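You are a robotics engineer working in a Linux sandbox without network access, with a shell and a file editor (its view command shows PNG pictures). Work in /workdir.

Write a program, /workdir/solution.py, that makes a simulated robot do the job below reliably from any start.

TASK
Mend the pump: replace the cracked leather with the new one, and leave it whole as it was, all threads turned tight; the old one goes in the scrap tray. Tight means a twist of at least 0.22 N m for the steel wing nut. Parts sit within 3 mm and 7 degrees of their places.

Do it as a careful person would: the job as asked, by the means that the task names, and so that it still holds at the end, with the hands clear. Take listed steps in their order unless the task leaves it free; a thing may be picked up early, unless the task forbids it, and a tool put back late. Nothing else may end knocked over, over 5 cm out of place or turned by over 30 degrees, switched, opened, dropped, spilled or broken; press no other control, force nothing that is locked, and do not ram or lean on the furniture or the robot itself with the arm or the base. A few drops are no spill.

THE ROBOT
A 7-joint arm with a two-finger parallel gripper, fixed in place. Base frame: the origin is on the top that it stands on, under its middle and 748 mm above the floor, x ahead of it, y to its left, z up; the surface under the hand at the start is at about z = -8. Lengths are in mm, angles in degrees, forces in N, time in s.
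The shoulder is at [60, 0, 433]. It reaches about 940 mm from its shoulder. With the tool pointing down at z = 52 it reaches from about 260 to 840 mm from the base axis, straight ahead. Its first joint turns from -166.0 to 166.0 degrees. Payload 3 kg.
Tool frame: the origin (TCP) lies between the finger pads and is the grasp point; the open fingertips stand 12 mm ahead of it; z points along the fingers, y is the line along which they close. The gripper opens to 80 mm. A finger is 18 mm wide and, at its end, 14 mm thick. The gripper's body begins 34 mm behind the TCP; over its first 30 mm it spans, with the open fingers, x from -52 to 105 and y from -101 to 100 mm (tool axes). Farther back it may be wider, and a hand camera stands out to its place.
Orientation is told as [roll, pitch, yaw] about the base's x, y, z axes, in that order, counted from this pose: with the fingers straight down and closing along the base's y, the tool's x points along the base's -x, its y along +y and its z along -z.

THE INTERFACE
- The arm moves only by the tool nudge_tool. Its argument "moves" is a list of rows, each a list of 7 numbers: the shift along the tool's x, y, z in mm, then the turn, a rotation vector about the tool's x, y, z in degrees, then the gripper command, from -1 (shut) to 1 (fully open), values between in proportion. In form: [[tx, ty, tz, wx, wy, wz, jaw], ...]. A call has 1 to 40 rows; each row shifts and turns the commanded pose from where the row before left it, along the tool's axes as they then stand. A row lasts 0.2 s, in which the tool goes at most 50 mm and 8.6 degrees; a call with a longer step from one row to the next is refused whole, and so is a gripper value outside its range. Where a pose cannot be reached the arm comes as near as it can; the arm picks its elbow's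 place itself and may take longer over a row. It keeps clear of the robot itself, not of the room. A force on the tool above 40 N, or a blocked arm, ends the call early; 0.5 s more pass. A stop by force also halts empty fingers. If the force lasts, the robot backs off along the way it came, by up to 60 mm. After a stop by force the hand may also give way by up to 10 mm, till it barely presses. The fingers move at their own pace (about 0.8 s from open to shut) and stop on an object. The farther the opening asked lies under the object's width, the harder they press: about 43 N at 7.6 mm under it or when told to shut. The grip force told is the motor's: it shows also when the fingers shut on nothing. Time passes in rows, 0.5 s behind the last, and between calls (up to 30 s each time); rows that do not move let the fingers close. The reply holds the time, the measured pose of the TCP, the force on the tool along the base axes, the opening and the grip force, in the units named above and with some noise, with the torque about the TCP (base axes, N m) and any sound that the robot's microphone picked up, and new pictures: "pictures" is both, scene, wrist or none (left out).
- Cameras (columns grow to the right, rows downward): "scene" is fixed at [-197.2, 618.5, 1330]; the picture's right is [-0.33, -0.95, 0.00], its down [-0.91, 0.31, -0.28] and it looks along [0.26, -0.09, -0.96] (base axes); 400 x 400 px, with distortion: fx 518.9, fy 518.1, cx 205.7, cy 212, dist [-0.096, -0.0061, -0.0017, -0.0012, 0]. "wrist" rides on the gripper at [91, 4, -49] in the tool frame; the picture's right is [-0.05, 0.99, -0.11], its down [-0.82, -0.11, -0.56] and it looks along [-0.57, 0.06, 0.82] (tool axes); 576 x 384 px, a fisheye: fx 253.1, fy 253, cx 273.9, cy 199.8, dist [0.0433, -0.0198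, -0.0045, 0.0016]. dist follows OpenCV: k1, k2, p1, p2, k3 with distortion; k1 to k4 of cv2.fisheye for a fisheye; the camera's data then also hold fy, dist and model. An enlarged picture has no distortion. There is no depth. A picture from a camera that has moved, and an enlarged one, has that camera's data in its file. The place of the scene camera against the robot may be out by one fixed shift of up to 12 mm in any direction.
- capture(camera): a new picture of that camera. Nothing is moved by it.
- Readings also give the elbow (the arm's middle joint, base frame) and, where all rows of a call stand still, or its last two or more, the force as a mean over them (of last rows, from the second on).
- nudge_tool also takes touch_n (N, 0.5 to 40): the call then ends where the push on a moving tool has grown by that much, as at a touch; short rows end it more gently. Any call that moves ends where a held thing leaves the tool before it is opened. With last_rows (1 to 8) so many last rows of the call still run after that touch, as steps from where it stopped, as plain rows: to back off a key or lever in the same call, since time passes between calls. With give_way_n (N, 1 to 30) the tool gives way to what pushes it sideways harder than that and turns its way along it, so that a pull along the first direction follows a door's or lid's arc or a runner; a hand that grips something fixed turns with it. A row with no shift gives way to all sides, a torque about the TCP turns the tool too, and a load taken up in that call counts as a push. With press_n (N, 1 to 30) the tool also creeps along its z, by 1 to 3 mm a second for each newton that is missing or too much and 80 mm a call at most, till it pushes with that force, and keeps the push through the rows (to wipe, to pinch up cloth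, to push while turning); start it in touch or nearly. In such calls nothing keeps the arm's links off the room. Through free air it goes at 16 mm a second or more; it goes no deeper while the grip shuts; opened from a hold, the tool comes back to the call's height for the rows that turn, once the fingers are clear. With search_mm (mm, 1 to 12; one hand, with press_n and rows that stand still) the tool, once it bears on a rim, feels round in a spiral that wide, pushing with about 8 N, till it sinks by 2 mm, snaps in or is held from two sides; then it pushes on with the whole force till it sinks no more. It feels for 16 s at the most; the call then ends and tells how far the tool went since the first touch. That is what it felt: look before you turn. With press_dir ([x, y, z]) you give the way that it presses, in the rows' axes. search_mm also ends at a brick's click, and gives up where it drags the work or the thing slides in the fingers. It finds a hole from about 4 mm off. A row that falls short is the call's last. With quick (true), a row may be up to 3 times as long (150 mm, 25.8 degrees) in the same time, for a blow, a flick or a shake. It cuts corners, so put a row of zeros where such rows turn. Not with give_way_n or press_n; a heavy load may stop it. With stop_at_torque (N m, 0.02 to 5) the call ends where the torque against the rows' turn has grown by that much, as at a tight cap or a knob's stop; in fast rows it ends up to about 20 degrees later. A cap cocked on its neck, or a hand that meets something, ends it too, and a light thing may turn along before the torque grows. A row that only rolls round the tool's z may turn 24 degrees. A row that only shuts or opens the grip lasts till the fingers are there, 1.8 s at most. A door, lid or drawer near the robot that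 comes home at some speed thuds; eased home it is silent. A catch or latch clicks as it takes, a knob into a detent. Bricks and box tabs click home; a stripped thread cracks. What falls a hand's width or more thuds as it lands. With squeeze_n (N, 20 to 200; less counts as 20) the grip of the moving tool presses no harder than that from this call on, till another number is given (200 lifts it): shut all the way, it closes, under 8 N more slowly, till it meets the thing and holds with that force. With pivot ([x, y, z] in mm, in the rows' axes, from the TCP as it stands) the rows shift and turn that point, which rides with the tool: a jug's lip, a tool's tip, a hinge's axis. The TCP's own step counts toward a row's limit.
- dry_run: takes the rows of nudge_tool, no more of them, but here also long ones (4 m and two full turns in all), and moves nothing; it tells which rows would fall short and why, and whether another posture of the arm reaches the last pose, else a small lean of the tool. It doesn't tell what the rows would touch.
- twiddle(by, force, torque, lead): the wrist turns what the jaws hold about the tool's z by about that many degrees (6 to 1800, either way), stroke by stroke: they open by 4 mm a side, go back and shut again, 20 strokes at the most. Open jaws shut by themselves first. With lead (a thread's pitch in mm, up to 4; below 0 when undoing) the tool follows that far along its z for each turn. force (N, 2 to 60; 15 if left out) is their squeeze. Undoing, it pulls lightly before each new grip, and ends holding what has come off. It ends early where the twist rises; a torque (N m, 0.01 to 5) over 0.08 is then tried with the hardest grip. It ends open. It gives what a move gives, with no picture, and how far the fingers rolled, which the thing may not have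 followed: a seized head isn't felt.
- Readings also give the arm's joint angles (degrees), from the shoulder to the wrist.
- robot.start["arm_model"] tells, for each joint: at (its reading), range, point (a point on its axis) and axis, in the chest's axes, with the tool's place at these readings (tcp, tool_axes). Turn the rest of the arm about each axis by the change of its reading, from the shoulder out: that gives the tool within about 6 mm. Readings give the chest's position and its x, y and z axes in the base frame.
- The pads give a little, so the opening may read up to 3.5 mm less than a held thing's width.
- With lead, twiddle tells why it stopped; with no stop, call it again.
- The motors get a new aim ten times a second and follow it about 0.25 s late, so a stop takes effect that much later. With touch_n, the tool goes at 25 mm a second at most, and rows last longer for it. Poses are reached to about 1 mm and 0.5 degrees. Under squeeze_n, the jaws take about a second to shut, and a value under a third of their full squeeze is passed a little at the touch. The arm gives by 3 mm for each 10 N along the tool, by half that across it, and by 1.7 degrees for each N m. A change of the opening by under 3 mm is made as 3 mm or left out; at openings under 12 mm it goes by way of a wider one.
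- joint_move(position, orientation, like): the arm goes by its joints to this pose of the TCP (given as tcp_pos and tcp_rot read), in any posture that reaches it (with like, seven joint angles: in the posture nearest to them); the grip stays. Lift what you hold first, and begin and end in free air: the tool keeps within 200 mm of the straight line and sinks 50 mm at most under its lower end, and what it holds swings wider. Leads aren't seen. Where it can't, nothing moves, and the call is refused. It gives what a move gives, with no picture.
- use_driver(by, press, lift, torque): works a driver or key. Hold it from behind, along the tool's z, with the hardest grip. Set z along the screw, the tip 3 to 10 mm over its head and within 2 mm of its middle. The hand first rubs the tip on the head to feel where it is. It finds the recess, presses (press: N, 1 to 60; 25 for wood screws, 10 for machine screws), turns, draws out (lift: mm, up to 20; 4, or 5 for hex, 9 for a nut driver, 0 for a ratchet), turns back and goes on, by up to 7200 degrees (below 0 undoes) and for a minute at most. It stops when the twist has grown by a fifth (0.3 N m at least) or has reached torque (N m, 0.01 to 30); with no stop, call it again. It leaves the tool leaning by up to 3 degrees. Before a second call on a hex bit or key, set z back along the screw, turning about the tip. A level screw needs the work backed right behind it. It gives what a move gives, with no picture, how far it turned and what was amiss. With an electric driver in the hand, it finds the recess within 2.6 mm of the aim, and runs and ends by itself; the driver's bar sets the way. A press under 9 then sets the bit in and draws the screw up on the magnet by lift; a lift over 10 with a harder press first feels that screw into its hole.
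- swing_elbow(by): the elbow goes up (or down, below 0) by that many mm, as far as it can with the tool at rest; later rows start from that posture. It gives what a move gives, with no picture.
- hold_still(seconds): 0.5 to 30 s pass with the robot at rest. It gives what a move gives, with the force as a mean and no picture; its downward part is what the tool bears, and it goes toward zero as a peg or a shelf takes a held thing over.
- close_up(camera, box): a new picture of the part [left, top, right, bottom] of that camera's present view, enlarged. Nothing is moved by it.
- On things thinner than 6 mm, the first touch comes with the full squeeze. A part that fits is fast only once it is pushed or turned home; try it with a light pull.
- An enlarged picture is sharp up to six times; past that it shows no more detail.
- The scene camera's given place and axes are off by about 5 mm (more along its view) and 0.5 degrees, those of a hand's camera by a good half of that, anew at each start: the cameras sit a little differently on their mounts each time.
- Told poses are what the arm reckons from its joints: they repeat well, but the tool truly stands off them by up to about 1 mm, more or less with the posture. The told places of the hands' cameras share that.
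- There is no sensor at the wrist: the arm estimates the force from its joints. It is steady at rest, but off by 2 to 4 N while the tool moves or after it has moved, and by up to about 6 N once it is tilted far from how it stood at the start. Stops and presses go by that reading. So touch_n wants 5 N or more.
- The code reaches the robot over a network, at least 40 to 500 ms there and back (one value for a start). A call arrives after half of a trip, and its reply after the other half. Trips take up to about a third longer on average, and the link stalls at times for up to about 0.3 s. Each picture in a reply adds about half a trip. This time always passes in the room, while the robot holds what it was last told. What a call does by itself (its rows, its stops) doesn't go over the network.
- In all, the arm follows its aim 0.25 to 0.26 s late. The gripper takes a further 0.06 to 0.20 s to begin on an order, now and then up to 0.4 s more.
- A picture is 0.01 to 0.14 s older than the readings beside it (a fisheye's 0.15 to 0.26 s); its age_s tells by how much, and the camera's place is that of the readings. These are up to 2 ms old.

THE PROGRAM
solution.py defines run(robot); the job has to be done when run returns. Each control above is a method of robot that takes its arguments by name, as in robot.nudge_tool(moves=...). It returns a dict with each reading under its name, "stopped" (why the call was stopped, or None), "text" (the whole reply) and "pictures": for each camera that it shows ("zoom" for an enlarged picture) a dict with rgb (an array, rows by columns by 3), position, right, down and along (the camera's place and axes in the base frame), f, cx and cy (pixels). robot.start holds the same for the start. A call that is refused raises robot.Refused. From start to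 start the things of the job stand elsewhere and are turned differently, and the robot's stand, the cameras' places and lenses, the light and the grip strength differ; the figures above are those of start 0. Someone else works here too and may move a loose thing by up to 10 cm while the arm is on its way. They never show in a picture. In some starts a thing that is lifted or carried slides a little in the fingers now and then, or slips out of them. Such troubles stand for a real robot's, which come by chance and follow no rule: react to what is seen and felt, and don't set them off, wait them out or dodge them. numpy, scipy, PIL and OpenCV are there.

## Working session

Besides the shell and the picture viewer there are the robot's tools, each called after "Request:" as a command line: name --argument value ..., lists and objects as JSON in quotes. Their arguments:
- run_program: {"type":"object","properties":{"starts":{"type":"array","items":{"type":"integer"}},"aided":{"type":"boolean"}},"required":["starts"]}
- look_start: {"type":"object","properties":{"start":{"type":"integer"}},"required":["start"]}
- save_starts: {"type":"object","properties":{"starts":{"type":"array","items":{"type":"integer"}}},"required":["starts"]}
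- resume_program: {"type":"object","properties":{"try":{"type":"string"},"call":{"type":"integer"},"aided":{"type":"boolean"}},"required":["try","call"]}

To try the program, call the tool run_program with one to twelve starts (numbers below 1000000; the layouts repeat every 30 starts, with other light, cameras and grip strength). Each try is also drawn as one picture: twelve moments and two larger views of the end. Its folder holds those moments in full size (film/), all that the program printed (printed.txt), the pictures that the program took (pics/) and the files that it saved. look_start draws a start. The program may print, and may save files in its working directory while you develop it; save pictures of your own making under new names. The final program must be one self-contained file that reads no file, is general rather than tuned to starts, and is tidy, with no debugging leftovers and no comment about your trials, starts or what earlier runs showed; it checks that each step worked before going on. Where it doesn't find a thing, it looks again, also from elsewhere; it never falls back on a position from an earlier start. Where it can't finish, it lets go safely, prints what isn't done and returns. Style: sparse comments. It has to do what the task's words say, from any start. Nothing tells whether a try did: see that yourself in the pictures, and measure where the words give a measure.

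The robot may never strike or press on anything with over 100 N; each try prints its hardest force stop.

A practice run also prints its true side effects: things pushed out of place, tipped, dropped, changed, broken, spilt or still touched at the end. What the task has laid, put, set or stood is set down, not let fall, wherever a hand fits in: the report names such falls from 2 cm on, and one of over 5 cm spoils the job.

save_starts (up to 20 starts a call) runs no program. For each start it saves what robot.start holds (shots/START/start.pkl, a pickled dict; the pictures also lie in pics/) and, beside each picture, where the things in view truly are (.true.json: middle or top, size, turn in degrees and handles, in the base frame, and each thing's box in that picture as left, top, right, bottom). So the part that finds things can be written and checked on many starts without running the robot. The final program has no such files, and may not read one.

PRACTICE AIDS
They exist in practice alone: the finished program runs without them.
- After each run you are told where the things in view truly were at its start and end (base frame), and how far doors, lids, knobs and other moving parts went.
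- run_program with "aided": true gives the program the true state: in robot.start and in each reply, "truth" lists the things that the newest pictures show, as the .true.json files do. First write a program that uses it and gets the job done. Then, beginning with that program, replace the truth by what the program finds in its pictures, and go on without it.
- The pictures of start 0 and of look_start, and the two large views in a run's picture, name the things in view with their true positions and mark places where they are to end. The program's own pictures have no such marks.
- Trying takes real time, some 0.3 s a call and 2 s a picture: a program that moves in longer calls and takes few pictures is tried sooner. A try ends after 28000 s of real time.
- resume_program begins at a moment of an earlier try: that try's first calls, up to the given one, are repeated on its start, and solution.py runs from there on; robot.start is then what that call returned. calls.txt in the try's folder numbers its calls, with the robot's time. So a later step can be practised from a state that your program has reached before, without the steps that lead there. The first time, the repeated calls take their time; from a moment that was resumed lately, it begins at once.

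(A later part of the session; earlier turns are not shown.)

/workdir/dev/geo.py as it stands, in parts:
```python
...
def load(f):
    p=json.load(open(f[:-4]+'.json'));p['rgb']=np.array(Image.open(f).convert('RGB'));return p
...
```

Request:
run_program --starts '[11,26,17]' --aided true

```text
start 11: the program crashed; ended at 0 s after 1 calls; force stops 0; side effects: none; picture: runs/013_start11/film.png
truly, at the start (base frame, mm): hand pump foot middle [464.0, 25.0, 72.0], turned 172.0 degrees; new leather middle [175.0, 107.0, 14.0], turned 178.0 degrees; brass pump barrel middle [466.0, 40.0, 83.0], turned 172.0 degrees; blue pump head middle [469.0, 59.0, 152.0], turned 172.0 degrees; steel wing nut middle [527.0, 31.0, 148.0], turned 172.0 degrees; steel wing nut middle [405.0, 48.0, 148.0], turned 172.0 degrees; scrap top [713.0, 70.0, -2.0], turned -174.0 degrees
truly, at the end (base frame, mm): hand pump foot middle [464.0, 25.0, 72.0], turned 172.0 degrees; new leather middle [175.0, 107.0, 14.0], turned 178.0 degrees; brass pump barrel middle [466.0, 40.0, 83.0], turned 172.0 degrees; blue pump head middle [469.0, 59.0, 152.0], turned 172.0 degrees; steel wing nut middle [527.0, 31.0, 148.0], turned 172.0 degrees; steel wing nut middle [405.0, 48.0, 148.0], turned 172.0 degrees; scrap top [713.0, 70.0, -2.0], turned -174.0 degrees
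P [175. 107.  26.] az 42.93618027154304 157.07959765672945
Traceback (most recent call last):
  File "solution.py", line 109, in run
    a.go([*a.p[:2],400]);H=np.array([60,0,350])+out*330;a.go(H,az);a.grip(32);a.log('pre')
    ~~~~^^^^^^^^^^^^^^^^
  File "solution.py", line 101, in go
    s.rows(rows[i:i+40],**k)
    ~~~~~~^^^^^^^^^^^^^^^^^^
  File "solution.py", line 77, in rows
    s.r=s.robot.nudge_tool(moves=[[float(x) for x in r] for r in rows],**k)
        ~~~~~~~~~~~~~~~~~~^^^^^^^^^^^^^^^^^^^^^^^^^^^^^^^^^^^^^^^^^^^^^^^^^
Refused: 1.005 is not a number from -1 to 1

start 26: the program ran to its end; ended at 6 s after 10 calls; force stops 0; side effects: none; picture: runs/013_start26/film.png
truly, at the start (base frame, mm): hand pump foot middle [273.0, 333.0, 65.0], turned -65.0 degrees; new leather middle [201.0, 21.0, 13.0], turned -94.0 degrees; brass pump barrel middle [261.0, 327.0, 76.0], turned -65.0 degrees; blue pump head middle [244.0, 319.0, 140.0], turned -65.0 degrees; steel wing nut middle [237.0, 379.0, 137.0], turned -65.0 degrees; steel wing nut middle [285.0, 274.0, 137.0], turned -65.0 degrees; scrap top [263.0, 554.0, -4.0], turned -93.0 degrees; scrap tray middle [263.0, 554.0, 6.0], turned -93.0 degrees; hand pump leaflet middle [506.0, 296.0, 125.0], turned -95.0 degrees
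truly, at the end (base frame, mm): hand pump foot middle [273.0, 333.0, 65.0], turned -65.0 degrees; new leather middle [201.0, 21.0, 13.0], turned -94.0 degrees; brass pump barrel middle [261.0, 327.0, 76.0], turned -65.0 degrees; blue pump head middle [244.0, 319.0, 140.0], turned -65.0 degrees; steel wing nut middle [237.0, 379.0, 137.0], turned -65.0 degrees; steel wing nut middle [285.0, 274.0, 137.0], turned -65.0 degrees; scrap top [263.0, 554.0, -4.0], turned -93.0 degrees; hand pump leaflet middle [506.0, 296.0, 125.0], turned -95.0 degrees; spares board middle [201.0, 21.0, -3.0], turned -94.0 degrees
P [201.  21.  25.] az 8.471144633014832 142.55525244620065
pre t 5.0 p [386.2, 48.7, 350.1] r [0.0, 0.0, 8.5] F [-0.9, 0.5, 0.4] T [-0.22, -0.04, 0.06] o 31.5 g 0.1 j7 20.0 ['mean force: [-0.9, 0.51, 0.46]']
-90 would fall short: row 2, 3 (row 2: joint 4, 7 at its end (1 is at the shoulder); short by 209.0 mm and 0.0 degrees; no clear posture reaches the last pose from here) 
0 would fall short: row 2, 3 (row 2: the arm would meet the robot's body; short by 197.0 mm and 0.0 degrees; no clear posture reaches the last pose from here) ['stopped', 'text', 'would fall short', 'truth', 'pictures']
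45 would fall short: row 2, 3 (row 2: the arm would meet the robot's body; short by 197.0 mm and 0.0 degrees; no clear posture reaches the last pose from here) 
90 would fall short: row 2, 3 (row 2: the arm would meet the robot's body; short by 197.0 mm and 0.0 degrees; no clear posture reaches the last pose from here) 
135 would fall short: row 2, 3 (row 2: the arm would meet the robot's body; short by 197.0 mm and 0.0 degrees; no clear posture reaches the last pose from here; it does with the tool turned by [-24.0, 18.0, 0.0] degrees about the base axes) 
180 would fall short: row 2, 3 (row 2: the arm would meet the robot's body; short by 207.0 mm and 0.0 degrees; no clear posture reaches the last pose from here; it does with the tool turned by [15.0, 2.0, 0.0] degrees about the base axes)

start 17: the program ran to its end; ended at 10 s after 10 calls; force stops 0; side effects: none; picture: runs/013_start17/film.png
truly, at the start (base frame, mm): hand pump foot middle [218.0, 372.0, 76.0], turned -84.0 degrees; new leather middle [216.0, 56.0, 20.0], turned -86.0 degrees; brass pump barrel middle [204.0, 371.0, 86.0], turned -84.0 degrees; blue pump head middle [185.0, 369.0, 154.0], turned -84.0 degrees; steel wing nut middle [197.0, 431.0, 150.0], turned -84.0 degrees; steel wing nut middle [210.0, 311.0, 150.0], turned -84.0 degrees; scrap top [158.0, 568.0, 3.0], turned -67.0 degrees; scrap tray middle [158.0, 568.0, 13.0], turned -67.0 degrees; hand pump leaflet middle [450.0, 260.0, 132.0], turned -77.0 degrees
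truly, at the end (base frame, mm): hand pump foot middle [218.0, 372.0, 76.0], turned -84.0 degrees; new leather middle [216.0, 56.0, 20.0], turned -86.0 degrees; brass pump barrel middle [204.0, 371.0, 86.0], turned -84.0 degrees; blue pump head middle [185.0, 369.0, 154.0], turned -84.0 degrees; steel wing nut middle [197.0, 431.0, 150.0], turned -84.0 degrees; steel wing nut middle [210.0, 311.0, 150.0], turned -84.0 degrees; scrap top [158.0, 568.0, 3.0], turned -67.0 degrees; hand pump leaflet middle [450.0, 260.0, 132.0], turned -77.0 degrees; spares board middle [216.0, 56.0, 4.0], turned -86.0 degrees
P [216.  56.  33.] az 19.74683660542612 165.74679484080528
pre t 5.9 p [370.3, 111.7, 350.4] r [0.0, 0.0, 19.6] F [-0.1, 0.0, -0.5] T [-0.21, -0.07, 0.03] o 32.4 g 0.0 j7 16.5 ['mean force: [-0.13, 0.13, -0.41]']
-90 would fall short: row 2, 3 (row 2: joint 4, 7 at its end (1 is at the shoulder); short by 187.0 mm and 0.0 degrees; no clear posture reaches the last pose from here; it does with the tool turned by [-10.0, 28.0, 0.0] degrees about the base axes) 
0 would fall short: row 2, 3 (row 2: the arm would meet the robot's body; short by 173.0 mm and 0.0 degrees; no clear posture reaches the last pose from here; it does with the tool turned by [-10.0, 28.0, 0.0] degrees about the base axes) ['stopped', 'text', 'would fall short', 'truth', 'pictures']
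45 would fall short: row 2, 3 (row 2: the arm would meet the robot's body; short by 173.0 mm and 0.0 degrees; no clear posture reaches the last pose from here; it does with the tool turned by [-10.0, 28.0, 0.0] degrees about the base axes) 
90 would fall short: row 2, 3 (row 2: the arm would meet the robot's body; short by 173.0 mm and 0.0 degrees; no clear posture reaches the last pose from here; it does with the tool turned by [-10.0, 28.0, 0.0] degrees about the base axes) 
135 would fall short: row 2, 3 (row 2: the arm would meet the robot's body; short by 173.0 mm and 0.0 degrees; another posture of the arm reaches the last pose) 
180 would fall short: row 2, 3 (row 2: the arm would meet the robot's body; short by 182.0 mm and 0.0 degrees; another posture of the arm reaches the last pose)
```

Request:
save_starts --starts '[30,60,41,71,56,86,1001,1016]'

```text
shots/30: start.pkl, pics/000_scene.true.json, pics/000_wrist.true.json
shots/60: start.pkl, pics/000_scene.true.json, pics/000_wrist.true.json
shots/41: start.pkl, pics/000_scene.true.json, pics/000_wrist.true.json
shots/71: start.pkl, pics/000_scene.true.json, pics/000_wrist.true.json
shots/56: start.pkl, pics/000_scene.true.json, pics/000_wrist.true.json
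shots/86: start.pkl, pics/000_scene.true.json, pics/000_wrist.true.json
shots/1001: start.pkl, pics/000_scene.true.json, pics/000_wrist.true.json
shots/1016: start.pkl, pics/000_scene.true.json, pics/000_wrist.true.json
```

```bash
cd /workdir; python3 - <<'E'
import json,pickle
for s in(0,30,60,11,41,71,1001,26,56,86,1016):
    st=pickle.load(open(f'shots/{s}/start.pkl','rb'))
    T=json.load(open(f'shots/{s}/pics/000_scene.true.json'))['things']
    print(s,st['tcp_pos'],st['pictures']['scene']['position'],[(t['name'][:9],[int(x) for x in t.get('centre',t.get('top'))],int(t['yaw']),int(t['size'][0])) for t in T if t['name'] in('hand pump foot','new leather','steel wing nut','scrap')])
E
```

```text
0 [274.5, 327.9, 383.2] [-197.2  618.5 1330. ] [('hand pump', [203, 494, 60], -89, 167), ('new leath', [172, 183, 11], -84, 46), ('steel win', [189, 547, 127], -89, 39), ('steel win', [191, 440, 127], -89, 39), ('scrap', [135, 694, -4], -51, 120)]
30 [220.3, 305.7, 401.0] [-151.6  567.   980. ] [('hand pump', [203, 494, 60], -89, 167), ('new leath', [172, 183, 11], -84, 46), ('steel win', [189, 547, 127], -89, 39), ('steel win', [191, 440, 127], -89, 39), ('scrap', [135, 694, -4], -51, 120)]
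60 [-75.8, 403.6, 369.8] [-73.8 237.1 977.9] [('hand pump', [203, 494, 60], -89, 167), ('new leath', [172, 183, 11], -84, 46), ('steel win', [189, 547, 127], -89, 39), ('steel win', [191, 440, 127], -89, 39), ('scrap', [135, 694, -4], -51, 120)]
11 [289.6, 321.9, 421.4] [544.  442.1 992.5] [('hand pump', [464, 25, 72], 172, 191), ('new leath', [175, 107, 14], 178, 53), ('steel win', [527, 31, 148], 172, 45), ('steel win', [405, 48, 148], 172, 45), ('scrap', [713, 70, -2], -174, 115)]
41 [467.8, 41.1, 370.6] [ 439.9  415.8 1006.9] [('hand pump', [464, 25, 72], 172, 191), ('new leath', [175, 107, 14], 178, 53), ('steel win', [527, 31, 148], 172, 45), ('steel win', [405, 48, 148], 172, 45), ('scrap', [713, 70, -2], -174, 115)]
71 [420.0, 193.6, 370.0] [ 527.2  339.7 1029.6] [('hand pump', [464, 25, 72], 172, 191), ('new leath', [175, 107, 14], 178, 53), ('steel win', [527, 31, 148], 172, 45), ('steel win', [405, 48, 148], 172, 45), ('scrap', [713, 70, -2], -174, 115)]
1001 [476.6, 182.3, 417.1] [ 647.9  311.4 1018.2] [('hand pump', [464, 25, 72], 172, 191), ('new leath', [175, 107, 14], 178, 53), ('steel win', [527, 31, 148], 172, 45), ('steel win', [405, 48, 148], 172, 45), ('scrap', [713, 70, -2], -174, 115)]
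26 [185.4, 448.2, 326.4] [-284.  1221.5  798.8] [('hand pump', [273, 333, 65], -65, 179), ('new leath', [201, 21, 13], -94, 50), ('steel win', [237, 379, 137], -65, 42), ('steel win', [285, 274, 137], -65, 42), ('scrap', [263, 554, -4], -93, 125)]
56 [453.1, 155.4, 401.3] [-30.1 441.3 998.6] [('hand pump', [273, 333, 65], -65, 179), ('new leath', [201, 21, 13], -94, 50), ('steel win', [236, 379, 137], -65, 42), ('steel win', [285, 275, 137], -65, 42), ('scrap', [263, 554, -4], -93, 125)]
86 [-43.8, 436.1, 402.2] [ -49.1  361.3 1025.4] [('hand pump', [273, 333, 65], -65, 179), ('new leath', [201, 21, 13], -94, 50), ('steel win', [236, 379, 137], -65, 42), ('steel win', [285, 275, 137], -65, 42), ('scrap', [263, 554, -4], -93, 125)]
1016 [272.8, 410.5, 425.9] [ -9.  798.7 862. ] [('hand pump', [273, 333, 65], -65, 179), ('new leath', [201, 21, 13], -94, 50), ('steel win', [236, 379, 137], -65, 42), ('steel win', [285, 275, 137], -65, 42), ('scrap', [263, 554, -4], -93, 125)]
```

```bash
cd /workdir && ls && ls src dev runs && cat src/10_head.py src/20_shape.py src/40_view.py
```

```text
dev
mont.py
pics
runs
shots
show_starts.py
solution.py
src
start0
v
dev:
e1.py
e2.py
e3.py
e4.py
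e5.py
e6.py
e7.py
e8.py
e9.py
geo.json
geo.py
geofit.py
lib0.py
lib1.py
ratios.py

runs:
003_start2
003_start9
004_start8
005_start9
006_start1
007_start1
008_start9
009_start9
010_start9
011_start9
012_start9
013_start11
013_start17
013_start26

src:
10_head.py
20_shape.py
40_view.py
"""Replaces the leather of a hand pump: takes the pump apart, swaps the leather and builds it up again."""
import itertools

import cv2
import numpy as np
from scipy.spatial.transform import Rotation

UP = np.array([0.0, 0.0, 1.0])


def wrap(angle, period=360.0):
    return (angle + period / 2) % period - period / 2


def turn(vector):
    return Rotation.from_rotvec(vector, degrees=True).as_matrix()


def turn_of(matrix):
    return Rotation.from_matrix(matrix).as_rotvec(degrees=True)


def rz(angle):
    c, s = np.cos(np.radians(angle)), np.sin(np.radians(angle))
    return np.array([[c, -s, 0.0], [s, c, 0.0], [0.0, 0.0, 1.0]])


def unit(v):
    return v / (np.linalg.norm(v, axis=-1, keepdims=True) + 1e-12)


def norm(v):
    return float(np.linalg.norm(v))


def heading(v):
    return float(np.degrees(np.arctan2(v[1], v[0])))


def at_height(p, z):
    return np.array([p[0], p[1], z], float)


class Pose:
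    """Place, orientation and scale of a thing."""

    def __init__(self, p, R=None, s=1.0):
        self.p = np.array(p, float)
        self.R = np.eye(3) if R is None else R
        self.s = s

    def __call__(self, points):
        return self.s * np.asarray(points, float) @ self.R.T + self.p

    def __matmul__(self, other):
        return Pose(self(other.p), self.R @ other.R, self.s * other.s)

    def inverse(self):
        return Pose(-self.R.T @ self.p / self.s, self.R.T, 1 / self.s)

    def moved(self, shift=(0, 0, 0), spin=(0, 0, 0), grow=0.0):
        return Pose(self.p + shift, turn(spin) @ self.R, self.s * (1 + grow))

    @property
    def yaw(self):
        return heading(self.R[:, 0])

    @property
    def tilt(self):
        return float(np.degrees(np.arccos(np.clip(self.R[2, 2], -1, 1))))


# ---------------------------------------------------------------- shapes

class Solid:
    """A convex body lofted through rings of corners, with points along its edges."""

    def __init__(self, rings, spacing=3.0, cavity=None, drawn=True):
        v = np.array(rings, float)
        beside = np.roll(v, -1, 1)
        self.middle = v.mean((0, 1))
        self.radius = np.linalg.norm(v - self.middle, axis=2).max()
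        self.corners = v.reshape(-1, 3)
        self.cavity = cavity
        walls = unit(np.cross(beside[1:] - v[:-1], v[1:] - beside[:-1]))
        walls *= np.sign(np.sum(walls * (v[:-1] - self.middle), 2))[..., None]
        caps = unit(np.cross(v, beside).sum(1))[[0, -1]]
        caps *= np.sign(np.sum(caps * (v[[0, -1], 0] - self.middle), 1))[:, None]
        self.normals = np.vstack([walls.reshape(-1, 3), caps])
        self.offsets = np.sum(self.normals * np.vstack([v[:-1].reshape(-1, 3), v[[0, -1], 0]]), 1)
        self._loft = v, beside, walls, caps, spacing
        self.edges = [self.edge_points(1)] if drawn else []
        if drawn and cavity:
            self.edges.append(cavity.edge_points(-1))

    def edge_points(self, side):
        """Rows of place, direction and the normals of the two faces that meet there."""
        v, beside, walls, caps, spacing = self._loft
        walls = side * walls
        ends = np.broadcast_to(caps[:, None], (2, v.shape[1], 3))
        faces = np.concatenate([ends[:1], walls, ends[1:]])
        around = np.stack([v, beside, faces[:-1], faces[1:]], 2).reshape(-1, 4, 3)
        along = np.stack([v[:-1], v[1:], walls, np.roll(walls, 1, 1)], 2).transpose(1, 0, 2, 3).reshape(-1, 4, 3)
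        edges = np.vstack([around, along])
        length = np.linalg.norm(edges[:, 1] - edges[:, 0], axis=1)
        total = np.cumsum(length)
        marks = np.arange(0.47 * spacing, total[-1], spacing)
        index = np.searchsorted(total, marks)
        share = 1 - (total[index] - marks) / length[index]
        points = edges[index]
        run = points[:, 1] - points[:, 0]
        points[:, 0] += share[:, None] * run
        points[:, 1] = unit(run)
        return points

    def span(self, points, ways, inset):
        slope = ways @ self.normals.T
        slope[np.abs(slope) < 1e-9] = 1e-9
        t = (self.offsets - inset - points @ self.normals.T) / slope
        return np.where(slope < 0, t, 0).max(1).clip(0), np.where(slope > 0, t, 1e6).min(1)

    def hides(self, points, ways, inset=0.15):
        to_middle = self.middle - points
        ahead = np.sum(to_middle * ways, 1).clip(0)
        near = np.flatnonzero(np.sum(to_middle ** 2, 1) - ahead ** 2 < (self.radius - min(inset, 0)) ** 2)
        hidden = np.zeros(len(points), bool)
        if len(near):
            enter, leave = self.span(points[near], ways[near], inset)
            depth = leave - enter
            if self.cavity:
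                a, b = self.cavity.span(points[near], ways[near], -abs(inset) - 0.05)
                depth -= (np.minimum(b, leave) - np.maximum(a, enter)).clip(0)
            hidden[near] = depth > 0.02
        return hidden


class Shape:
    def __init__(self, *solids):
        self.solids = solids
        edges = np.vstack([e for solid in solids for e in solid.edges] or [np.zeros((0, 4, 3))])
        self.points, self.ways, self.face_a, self.face_b = edges.transpose(1, 0, 2)
        self.crease = np.sum(self.face_a * self.face_b, 1) < 0.83
        self.corners = np.vstack([solid.corners for solid in solids])
        self.middle = (self.corners.min(0) + self.corners.max(0)) / 2
        self.radius = np.linalg.norm(self.corners - self.middle, axis=1).max()

    def hides(self, pose, points, eye, inset=0.15):
        back = pose.inverse()
        points = back(points)
        ways = unit(back(eye) - points)
        hidden = np.zeros(len(points), bool)
        for solid in self.solids:
            hidden |= solid.hides(points, ways, inset)
        return hidden

    def visible(self, pose, eye, others=(), most=100000):
        """Indices of the edge points that show from the eye: outlines and creases."""
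        sight = unit(pose.inverse()(eye) - self.points)
        a, b = np.sum(sight * self.face_a, 1), np.sum(sight * self.face_b, 1)
        index = np.flatnonzero(((a > 0) != (b > 0)) | (self.crease & (np.minimum(a, b) > 0.12)))
        if len(index) > most:
            index = index[np.linspace(0, len(index) - 1, most).astype(int)]
        index = index[~self.hides(pose, pose(self.points[index]), eye)]
        for shape, place in others:
            index = index[~shape.hides(place, pose(self.points[index]), eye)]
        return index


def lathe(profile, centre=(0, 0), sides=40, **options):
    a = np.arange(sides) * 2 * np.pi / sides
    rings = [np.stack([centre[0] + r * np.cos(a), centre[1] + r * np.sin(a), np.full(sides, z)], 1)
             for r, z in profile]
    return Solid(rings, **options)


def block(x, y, z, **options):
    return Solid([[(x[0], y[0], h), (x[1], y[0], h), (x[1], y[1], h), (x[0], y[1], h)] for h in z], **options)


def rod(start, end, radius, **options):
    """A round bar in the plane x = 0, between two (y, z) points."""
    start, end = np.array([0, *start], float), np.array([0, *end], float)
    across = np.cross(unit(end - start), [1, 0, 0])
    a = np.arange(20)[:, None] * np.pi / 10
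    ring = radius * (np.cos(a) * [1, 0, 0] + np.sin(a) * across)
    return Solid([start + ring, end + ring], **options)


def rounded_ring(half_x, half_y, radius, z):
    ring = []
    for quarter, (sx, sy) in enumerate([(1, 1), (-1, 1), (-1, -1), (1, -1)]):
        for a in np.radians(90 * quarter + np.linspace(0, 90, 5)):
            ring.append((sx * (half_x - radius) + radius * np.cos(a), sy * (half_y - radius) + radius * np.sin(a), z))
    return ring


# ---------------------------------------------------------------- pictures

class View:
    """A picture with its camera; tool is the hand's pose for a picture from the wrist."""

    def __init__(self, picture, tool=None, mount=None):
        self.data = picture
        self.rgb = np.asarray(picture["rgb"])
        self.size = np.array(self.rgb.shape[1::-1])
        self.focal = np.array([picture["f"], picture.get("fy", picture["f"])])
        self.centre = np.array([picture["cx"], picture["cy"]])
        axes = np.array([picture["right"], picture["down"], picture["along"]], float).T
        self.told = Pose(picture["position"], Rotation.from_matrix(axes).as_matrix())
        self.camera = self.told @ mount if mount else self.told
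        self.tool = tool
        self.blockers = []
        self.tone = cv2.GaussianBlur(np.log(self.rgb.astype(np.float32) + 20), (0, 0), 1.0)
        self._edge_maps = {}

    def project(self, points, camera=None):
        camera = camera or self.camera
        q = (np.asarray(points) - camera.p) @ camera.R
        xy, z = q[..., :2], q[..., 2:]
        model, k = self.data.get("model"), self.data.get("dist")
        if model == "fisheye":
            r = np.linalg.norm(xy, axis=-1, keepdims=True) + 1e-9
            t = np.arctan2(r, z)
            flat = xy * t / r * np.polyval([k[3], k[2], k[1], k[0], 1], np.minimum(t * t, 2.5))
        else:
            flat = xy / np.maximum(z, 1e-3)
            if model == "radial":
                r2 = np.minimum(np.sum(flat ** 2, -1, keepdims=True), 1.5)
                skew = np.array([k[3], k[2]])
                flat = flat * (np.polyval([k[4], k[1], k[0], 1], r2) + 2 * (flat.clip(-2, 2) @ skew)[..., None]) + r2 * skew
        return flat * self.focal + self.centre

    def shows(self, pixels, margin=3):
        return np.all((pixels >= margin) & (pixels <= self.size - 1 - margin), -1)

    def pixels_per_mm(self, point):
        across = unit(np.cross(point - self.camera.p, self.camera.R[:, 1]))
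        return norm(self.project(point + across) - self.project(point))

    def sample(self, pixels, image=None):
        pixels = np.asarray(pixels, np.float32)
        grid = pixels.reshape(len(pixels), -1, 2)
        values = cv2.remap(self.tone if image is None else image, grid, None, cv2.INTER_LINEAR,
                           borderMode=cv2.BORDER_REPLICATE)
        return values.reshape(*pixels.shape[:-1], -1)

    def outline(self, shape, pose, others=(), most=100000):
        """Visible edge points of a shape: their indices, pixels and normals in the picture."""
        index = shape.visible(pose, self.camera.p, [*others, *self.blockers], most)
        pixels = self.project(pose(shape.points[index]))
        run = self.project(pose(shape.points[index] + 0.2 * shape.ways[index])) - pixels
        return index, pixels, unit(run[:, ::-1] * [1, -1])

    def nearest_edges(self, pixels, normals, reach):
        """Along each normal, the way to the likeliest edge and how distinct that is (0 to 1)."""
        steps = np.arange(-int(2 * reach) - 3, int(2 * reach) + 4)
        line = pixels[:, None] + steps[None, :, None] * normals[:, None]
        aside = (normals[:, ::-1] * [1, -1])[:, None]
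        strips = [self.sample(line + k * aside) for k in (-2, 0, 2)]
        profile = sum(strips) / 3
        slope = np.linalg.norm(profile[:, 2:] - profile[:, :-2], axis=2) / 2
        skew = np.linalg.norm(strips[2] - strips[0], axis=2)[:, 2:-2] / 4
        left, mid, right = slope[:, :-2], slope[:, 1:-1], slope[:, 2:]
        peak = (mid > left) & (mid >= right) & (skew < 0.5 * mid)
        place = steps[2:-2] + (0.5 * (left - right) / np.minimum(left - 2 * mid + right, -1e-9)).clip(-0.5, 0.5)
        clear = peak * mid ** 2 / (mid ** 2 + (0.012 + 2.5 * np.percentile(slope, 30)) ** 2)
        best = np.argmax(clear ** 2 * np.exp(-0.5 * (place / reach) ** 2), 1)
        rows = np.arange(len(pixels))
        return place[rows, best], clear[rows, best]
```

```bash
cd /workdir && cat dev/lib0.py dev/lib1.py dev/geo.py dev/geo.json
```

```text
import numpy as np, cv2, pickle
from scipy.spatial.transform import Rotation as Rot
R0=np.diag([-1.,1.,-1.])
def rz(a): return Rot.from_euler('z',a,degrees=True).as_matrix()
def down(yaw): return rz(yaw)@R0
def wrap(a,p=360): return (a+p/2)%p-p/2
def proj(p,P):
    d=np.atleast_2d(np.array(P,float))-p['position']
    x,y,z=d@p['right'],d@p['down'],d@p['along']
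    m=p.get('model')
    if m=='fisheye':
        k=p['dist'];r=np.hypot(x,y)+1e-9;t=np.arctan2(r,z);t2=t*t
        s=t*(1+t2*(k[0]+t2*(k[1]+t2*(k[2]+t2*k[3]))))/r
        a,b=x*s,y*s
    else:
        a,b=x/z,y/z
        if m=='radial':
            k=p['dist'];r2=a*a+b*b;s=1+r2*(k[0]+r2*(k[1]+r2*k[4]))
            a,b=a*s+2*k[2]*a*b+k[3]*(r2+2*a*a),b*s+k[2]*(r2+2*b*b)+2*k[3]*a*b
    return np.stack([p['f']*a+p['cx'],p.get('fy',p['f'])*b+p['cy']],1)
class Arm:
    def __init__(s,robot):
        s.robot=robot;s.r=robot.start;s.jaw=1.0
    @property
    def p(s): return np.array(s.r['tcp_pos'])
    @property
    def R(s): return Rot.from_euler('xyz',s.r['tcp_rot'],degrees=True).as_matrix()@R0
    @property
    def yaw(s): return s.r['tcp_rot'][2]
    def log(s,tag):
        r=s.r
        extra=[l for l in r['text'].split('\n') if not l.startswith(('clock','tcp_','force:','wrist_torque','opening','grip_force','joint angles','elbow','chest','joints allow','stops so far'))]
        print(tag,'t',r['clock'],'p',r['tcp_pos'],'r',r['tcp_rot'],'F',r['force'],'T',r['wrist_torque'],'o',r['opening'],'g',r['grip_force'],'j7',r['joint angles'][6],extra)
    def rows(s,rows,**k):
        s.r=s.robot.nudge_tool(moves=[[float(x) for x in r] for r in rows],**k);return s.r
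    def turn_for(s,p,yaw):
        daz=wrap(np.degrees(np.arctan2(p[1],p[0]-60)-np.arctan2(s.p[1],s.p[0]-60)))
        d=wrap(yaw-s.yaw)
        j7=s.r['joint angles'][6]+daz
        return min((d-360,d,d+360),key=lambda t:abs(j7-t+45))
    def go(s,p,yaw=None,step=45,tilt=None,tail=0,**k):
        p=np.array(p,float);p0=s.p;Rc=s.R
        if yaw is None: yaw=s.yaw
        turn=s.turn_for(p,yaw)
        T0=Rot.from_matrix(Rc@down(s.yaw).T).as_rotvec();T1=np.zeros(3) if tilt is None else np.radians(tilt)
        n=int(max(1,np.ceil(np.linalg.norm(p-p0)/step),np.ceil((abs(turn)+np.degrees(np.linalg.norm(T1-T0)))/8.3)))
        rows=[];y0=s.yaw
        for i in range(1,n+1):
            Rn=Rot.from_rotvec(T0+(T1-T0)*i/n).as_matrix()@down(y0+turn*i/n)
            rows.append([*(Rc.T@(p-p0)/n),*np.degrees(Rot.from_matrix(Rc.T@Rn).as_rotvec()),s.jaw]);Rc=Rn
        rows+=[[0]*6+[s.jaw]]*tail
        for i in range(0,len(rows),40):
            s.rows(rows[i:i+40],**k)
            if s.r['stopped']:break
        return s.r
    def grip(s,w,**k):
        s.jaw=max(-1,min(1,w/40-1));return s.rows([[0]*6+[s.jaw]],**k)
    def zoom(s,P,rad):
        w=s.robot.capture(camera='wrist');s.truth=w.get('truth');w=w['pictures']['wrist']
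        u,v=proj(w,P)[0];h=max(32,rad*w['f']/np.linalg.norm(np.array(P)-w['position']))
        b=[max(0,u-1.5*h),max(0,v-h),min(576,u+1.5*h),min(384,v+h)]
        return s.robot.close_up(camera='wrist',box=[int(x) for x in b])['pictures']['zoom']
    def szoom(s,P,rad):
        w=s.scene
        u,v=proj(w,P)[0];h=max(33,rad*w['f']/np.linalg.norm(np.array(P)-w['position']))
        b=[max(0,u-h),max(0,v-h),min(400,u+h),min(400,v+h)]
        q=s.robot.close_up(camera='scene',box=[int(x) for x in b]);s.truth=q.get('truth')
        return q['pictures']['zoom']
def things(tr,n): return [t for t in tr if t['name']==n]
class Arm(Arm):
    def __init__(s,robot):
        s.robot=robot;s.r=robot.start;s.jaw=1.0
        if 'tcp_pos' not in s.r: s.r=robot.hold_still(seconds=0.5)
        s.jaw=-1 if s.r['grip_force']>5 else s.r['opening']/40-1
        s.cp,s.cR=s.p,s.R
    def rows(s,rows,**k):
        s.r=s.robot.nudge_tool(moves=[[float(x) for x in r] for r in rows],**k)
        p0=s.cp
        for r in rows:
            s.cp=s.cp+s.cR@r[:3];s.cR=s.cR@Rot.from_rotvec(r[3:6],degrees=True).as_matrix()
        if s.r['stopped'] and "row's line" in s.r['text']:
            d=s.cp-p0;d/=np.linalg.norm(d)+1e-9;s.cp=p0+d*((s.p-p0)@d)
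        elif s.r['stopped'] or 'press_n' in k: s.cp,s.cR=s.p,s.R
        else:
            e=s.p-s.cp;w=Rot.from_matrix(s.R@s.cR.T).as_rotvec()
            s.cp=s.cp+e*(0.3 if np.linalg.norm(e)<1.5 else 0.9)
            s.cR=Rot.from_rotvec(w*(0.25 if np.linalg.norm(w)<0.015 else 1)).as_matrix()@s.cR
        return s.r
    def go(s,p,yaw=None,step=45,tilt=None,tail=0,**k):
        p=np.array(p,float);p0=s.cp;Rc=s.cR
        y0=np.degrees(np.arctan2(-Rc[0,1],Rc[1,1]))
        turn=0 if yaw is None else s.turn_for(p,yaw)+wrap(s.yaw-y0)
        T0=Rot.from_matrix(Rc@down(y0).T).as_rotvec();T1=np.zeros(3) if tilt is None else np.radians(tilt)
        n=int(max(1,np.ceil(np.linalg.norm(p-p0)/step),np.ceil((abs(turn)+np.degrees(np.linalg.norm(T1-T0)))/8.3)))
        rows=[]
        for i in range(1,n+1):
            Rn=Rot.from_rotvec(T0+(T1-T0)*i/n).as_matrix()@down(y0+turn*i/n)
            rows.append([*(Rc.T@(p-p0)/n),*np.degrees(Rot.from_matrix(Rc.T@Rn).as_rotvec()),s.jaw]);Rc=Rn
        rows+=[[0]*6+[s.jaw]]*tail
        for i in range(0,len(rows),40):
            s.rows(rows[i:i+40],**k)
            if s.r['stopped']:break
        return s.r
import sys,json,glob,pickle
for f in('10_head','20_shape','40_view'): exec(open(f'/workdir/src/{f}.py').read())
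from PIL import Image
G=dict(fx=90,fy=60,fz=22,fr=3,sr=34,sz=50,sc=28,si=26,sd=3,st=4,stz=147.3,stc=1.2,pr=9,pz=12,py=88,
 hx=74,hy=28,hz0=124,hz1=134,hole=5,dr=23,dz=150,dr2=7,dz2=162,nk=4,kr=14.5,kz0=168,kz1=171,kz2=184,kz3=188,kr0=11,kr3=11,gr=20.5,gr0=17,gz=114,
 s1y=-42,s1z=144,s2y=-53,s2z=139,s3y=-57,s3z=129,s0z=144,spr=6.5,
 br=25,bi=22,nr=9,nh=12,ni=4.2,wt=2,w1r=14,w1z=3,w0z=2,w2r=21,w2z=12,w3r=21,w3z=22,w4r=14,w5z=12,lr=25,lh=4,wr=9,wh=22,wc=1.5,hr=8,hh=7)
try: G.update(json.load(open('/workdir/dev/geo.json')))
except Exception: pass
class O:pass
def shapes(G):
    g=O();g.__dict__.update(G);S={}
    lev=[(g.fr*(1-np.sin(a)),g.fr*(1-np.cos(a))) for a in np.radians([10,30,60,90])]
    lev+= [(i,g.fz-z) for i,z in lev[::-1]]
    slab=Solid([rounded_ring(g.fx-i,g.fy-i,g.fr-i,z) for i,z in lev],4)
    S['foot']=Shape(slab,lathe([(g.sr,g.fz),(g.sr,g.sz)],cavity=lathe([(g.si,40),(g.si,g.sz-g.sd),(g.sc,g.sz)]) if 0 else lathe([(g.si,g.sz-g.sd),(g.sc,g.sz)])),
       *[lathe([(g.st,g.fz),(g.st,g.stz-g.stc),(g.st-g.stc,g.stz)],(x,0),24,spacing=2) for x in(-58,58)],rod((50,g.pz),(g.py,g.pz),g.pr),
       *[lathe([(g.hr,g.fz),(g.hr,g.fz+g.hh)],(x,0),6,spacing=2) for x in(-58,58)])
    sp=[(-15,g.s0z),(g.s1y,g.s1z),(g.s2y,g.s2z),(g.s3y,g.s3z)]
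    S['head']=Shape(*[block(x,(-g.hy,g.hy),(g.hz0,g.hz1),spacing=2,cavity=lathe([(g.hole,g.hz0),(g.hole,g.hz1)],(c,0),24,spacing=1)) for x,c in(((-g.hx,g.hx),-58),((-g.hx,g.hx),58))],
       lathe([(g.dr,g.hz1),(g.dr,g.dz),(g.dr2,g.dz2)]),lathe([(g.nk,g.dz2-2),(g.nk,g.kz0+2)],sides=16),
       lathe([(g.kr0,g.kz0),(g.kr,g.kz1),(g.kr,g.kz2),(g.kr3,g.kz3)],spacing=2),lathe([(g.gr0,110),(g.gr,g.gz),(g.gr,g.hz0)]),
       *[rod(a,b,g.spr) for a,b in zip(sp,sp[1:])])
    S['barrel']=Shape(lathe([(g.br,44),(g.br,124)],cavity=lathe([(g.bi,44),(g.bi,124)])))
    w=[(7,g.w0z),(g.w1r,g.w1z),(g.w2r,g.w2z),(g.w3r,g.w3z),(g.w4r,g.w3z),(7,g.w5z)]
    S['nut']=Shape(lathe([(g.nr,0),(g.nr,g.nh)],spacing=1,cavity=lathe([(g.ni,0),(g.ni,g.nh)],spacing=1)),*[Solid([[(k*r,y,z) for r,z in w] for y in(-g.wt,g.wt)],1) for k in(-1,1)])
    S['leather']=Shape(lathe([(g.lr,0),(g.lr,g.lh)],spacing=2),lathe([(g.wr,g.lh),(g.wr,g.wh-g.wc),(g.wr-g.wc,g.wh)],spacing=1.5))
    return S
def load(f):
    p=json.load(open(f[:-4]+'.json'));p['rgb']=np.array(Image.open(f).convert('RGB'));return p
def draw(v,items,k=1):
    im=cv2.resize(v.rgb,None,fx=k,fy=k,interpolation=cv2.INTER_CUBIC);im=(255*(im/255)**0.7).astype(np.uint8)
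    for i,(s,p) in enumerate(items):
        idx,px,n=v.outline(s,p,items[:i]+items[i+1:])
        for q in px[v.shows(px)]: cv2.circle(im,tuple(np.round(((q+.5)*k-.5)*16).astype(int).tolist()),12,(0,255,0),-1,cv2.LINE_AA,4)
    return im
def save(ims,nc,f='/workdir/v/a.png',k=1):
    h=max(i.shape[0] for i in ims);w=max(i.shape[1] for i in ims)
    W=np.zeros((h*((len(ims)+nc-1)//nc),w*nc,3),np.uint8)
    for j,i in enumerate(ims): W[j//nc*h:j//nc*h+i.shape[0],j%nc*w:j%nc*w+i.shape[1]]=i
    Image.fromarray(cv2.resize(W,None,fx=k,fy=k,interpolation=cv2.INTER_AREA)).save(f)
if __name__=='__main__':
    V8=[View(load(f)) for f in sorted(glob.glob('/workdir/runs/004_start8/pics/*zoom.png'))]
    print(V8[0].data.keys())
    S=shapes(G);P=Pose([399,-304,-6.3],rz(123),1.083)
    items=[(S[n],P) for n in('foot','head','barrel')]+[(S['nut'],P@Pose([x,0,134.4])) for x in(-58,58)]
    save([draw(V8[i],items) for i in(3,4,9,15,18,19)],3)
{"fx": 89.99999893903413, "fy": 59.93092921646476, "fz": 26.16362620469952, "fr": 5.5652043264531414, "sr": 33.97094753983891, "sz": 49.813569294787925, "sc": 27.56622567340682, "si": 25.525324226072573, "sd": 1.8961143040979342, "st": 3.827768432399366, "stz": 147.30000019660585, "stc": 0.8474478358594505, "pr": 9.38453710933194, "pz": 14.286649110925097, "py": 87.86584518223133, "hx": 73.99997420922352, "hy": 26.87171529882934, "hz0": 124.0000393248793, "hz1": 133.4698742756589, "hole": 4.923967767760705, "dr": 23.100863737681106, "dz": 149.82749200828783, "dr2": 5.54655074502257, "dz2": 161.99390405055112, "nk": 3.9558803575547117, "kr": 13.968061835202514, "kz0": 167.8660214024736, "kz1": 171.08586703613457, "kz2": 183.8872785713987, "kz3": 187.99999162293415, "kr0": 10.37758081894144, "kr3": 9.94350551433836, "gr": 20.014233912179222, "gr0":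 18.551551711912385, "gz": 114.0, "s1y": -42.309644968683024, "s1z": 143.900738206688, "s2y": -51.96424980281643, "s2z": 138.89635934912928, "s3y": -57.93511693993465, "s3z": 127.25328613046092, "s0z": 143.7912483550332, "spr": 6.538418536095982, "br": 24.9999759621389, "bi": 22.643820957691485, "nr": 9.035869869798578, "nh": 11.584572870829184, "ni": 4.353312168480487, "wt": 1.868098538740989, "w1r": 13.824894105483713, "w1z": 4.179728485584236, "w0z": 2.2105824266364333, "w2r": 20.873634261734466, "w2z": 13.130857854472863, "w3r": 20.723654229640843, "w3z": 21.999967728802844, "w4r": 12.363297460829607, "w5z": 11.633122696049846, "lr": 25.0, "lh": 4.0000000047577045, "wr": 8.979285336880553, "wh": 21.99999921386152, "wc": 1.566971751223355, "hr": 8.92572017084416, "hh": 6.773981167834861}
```

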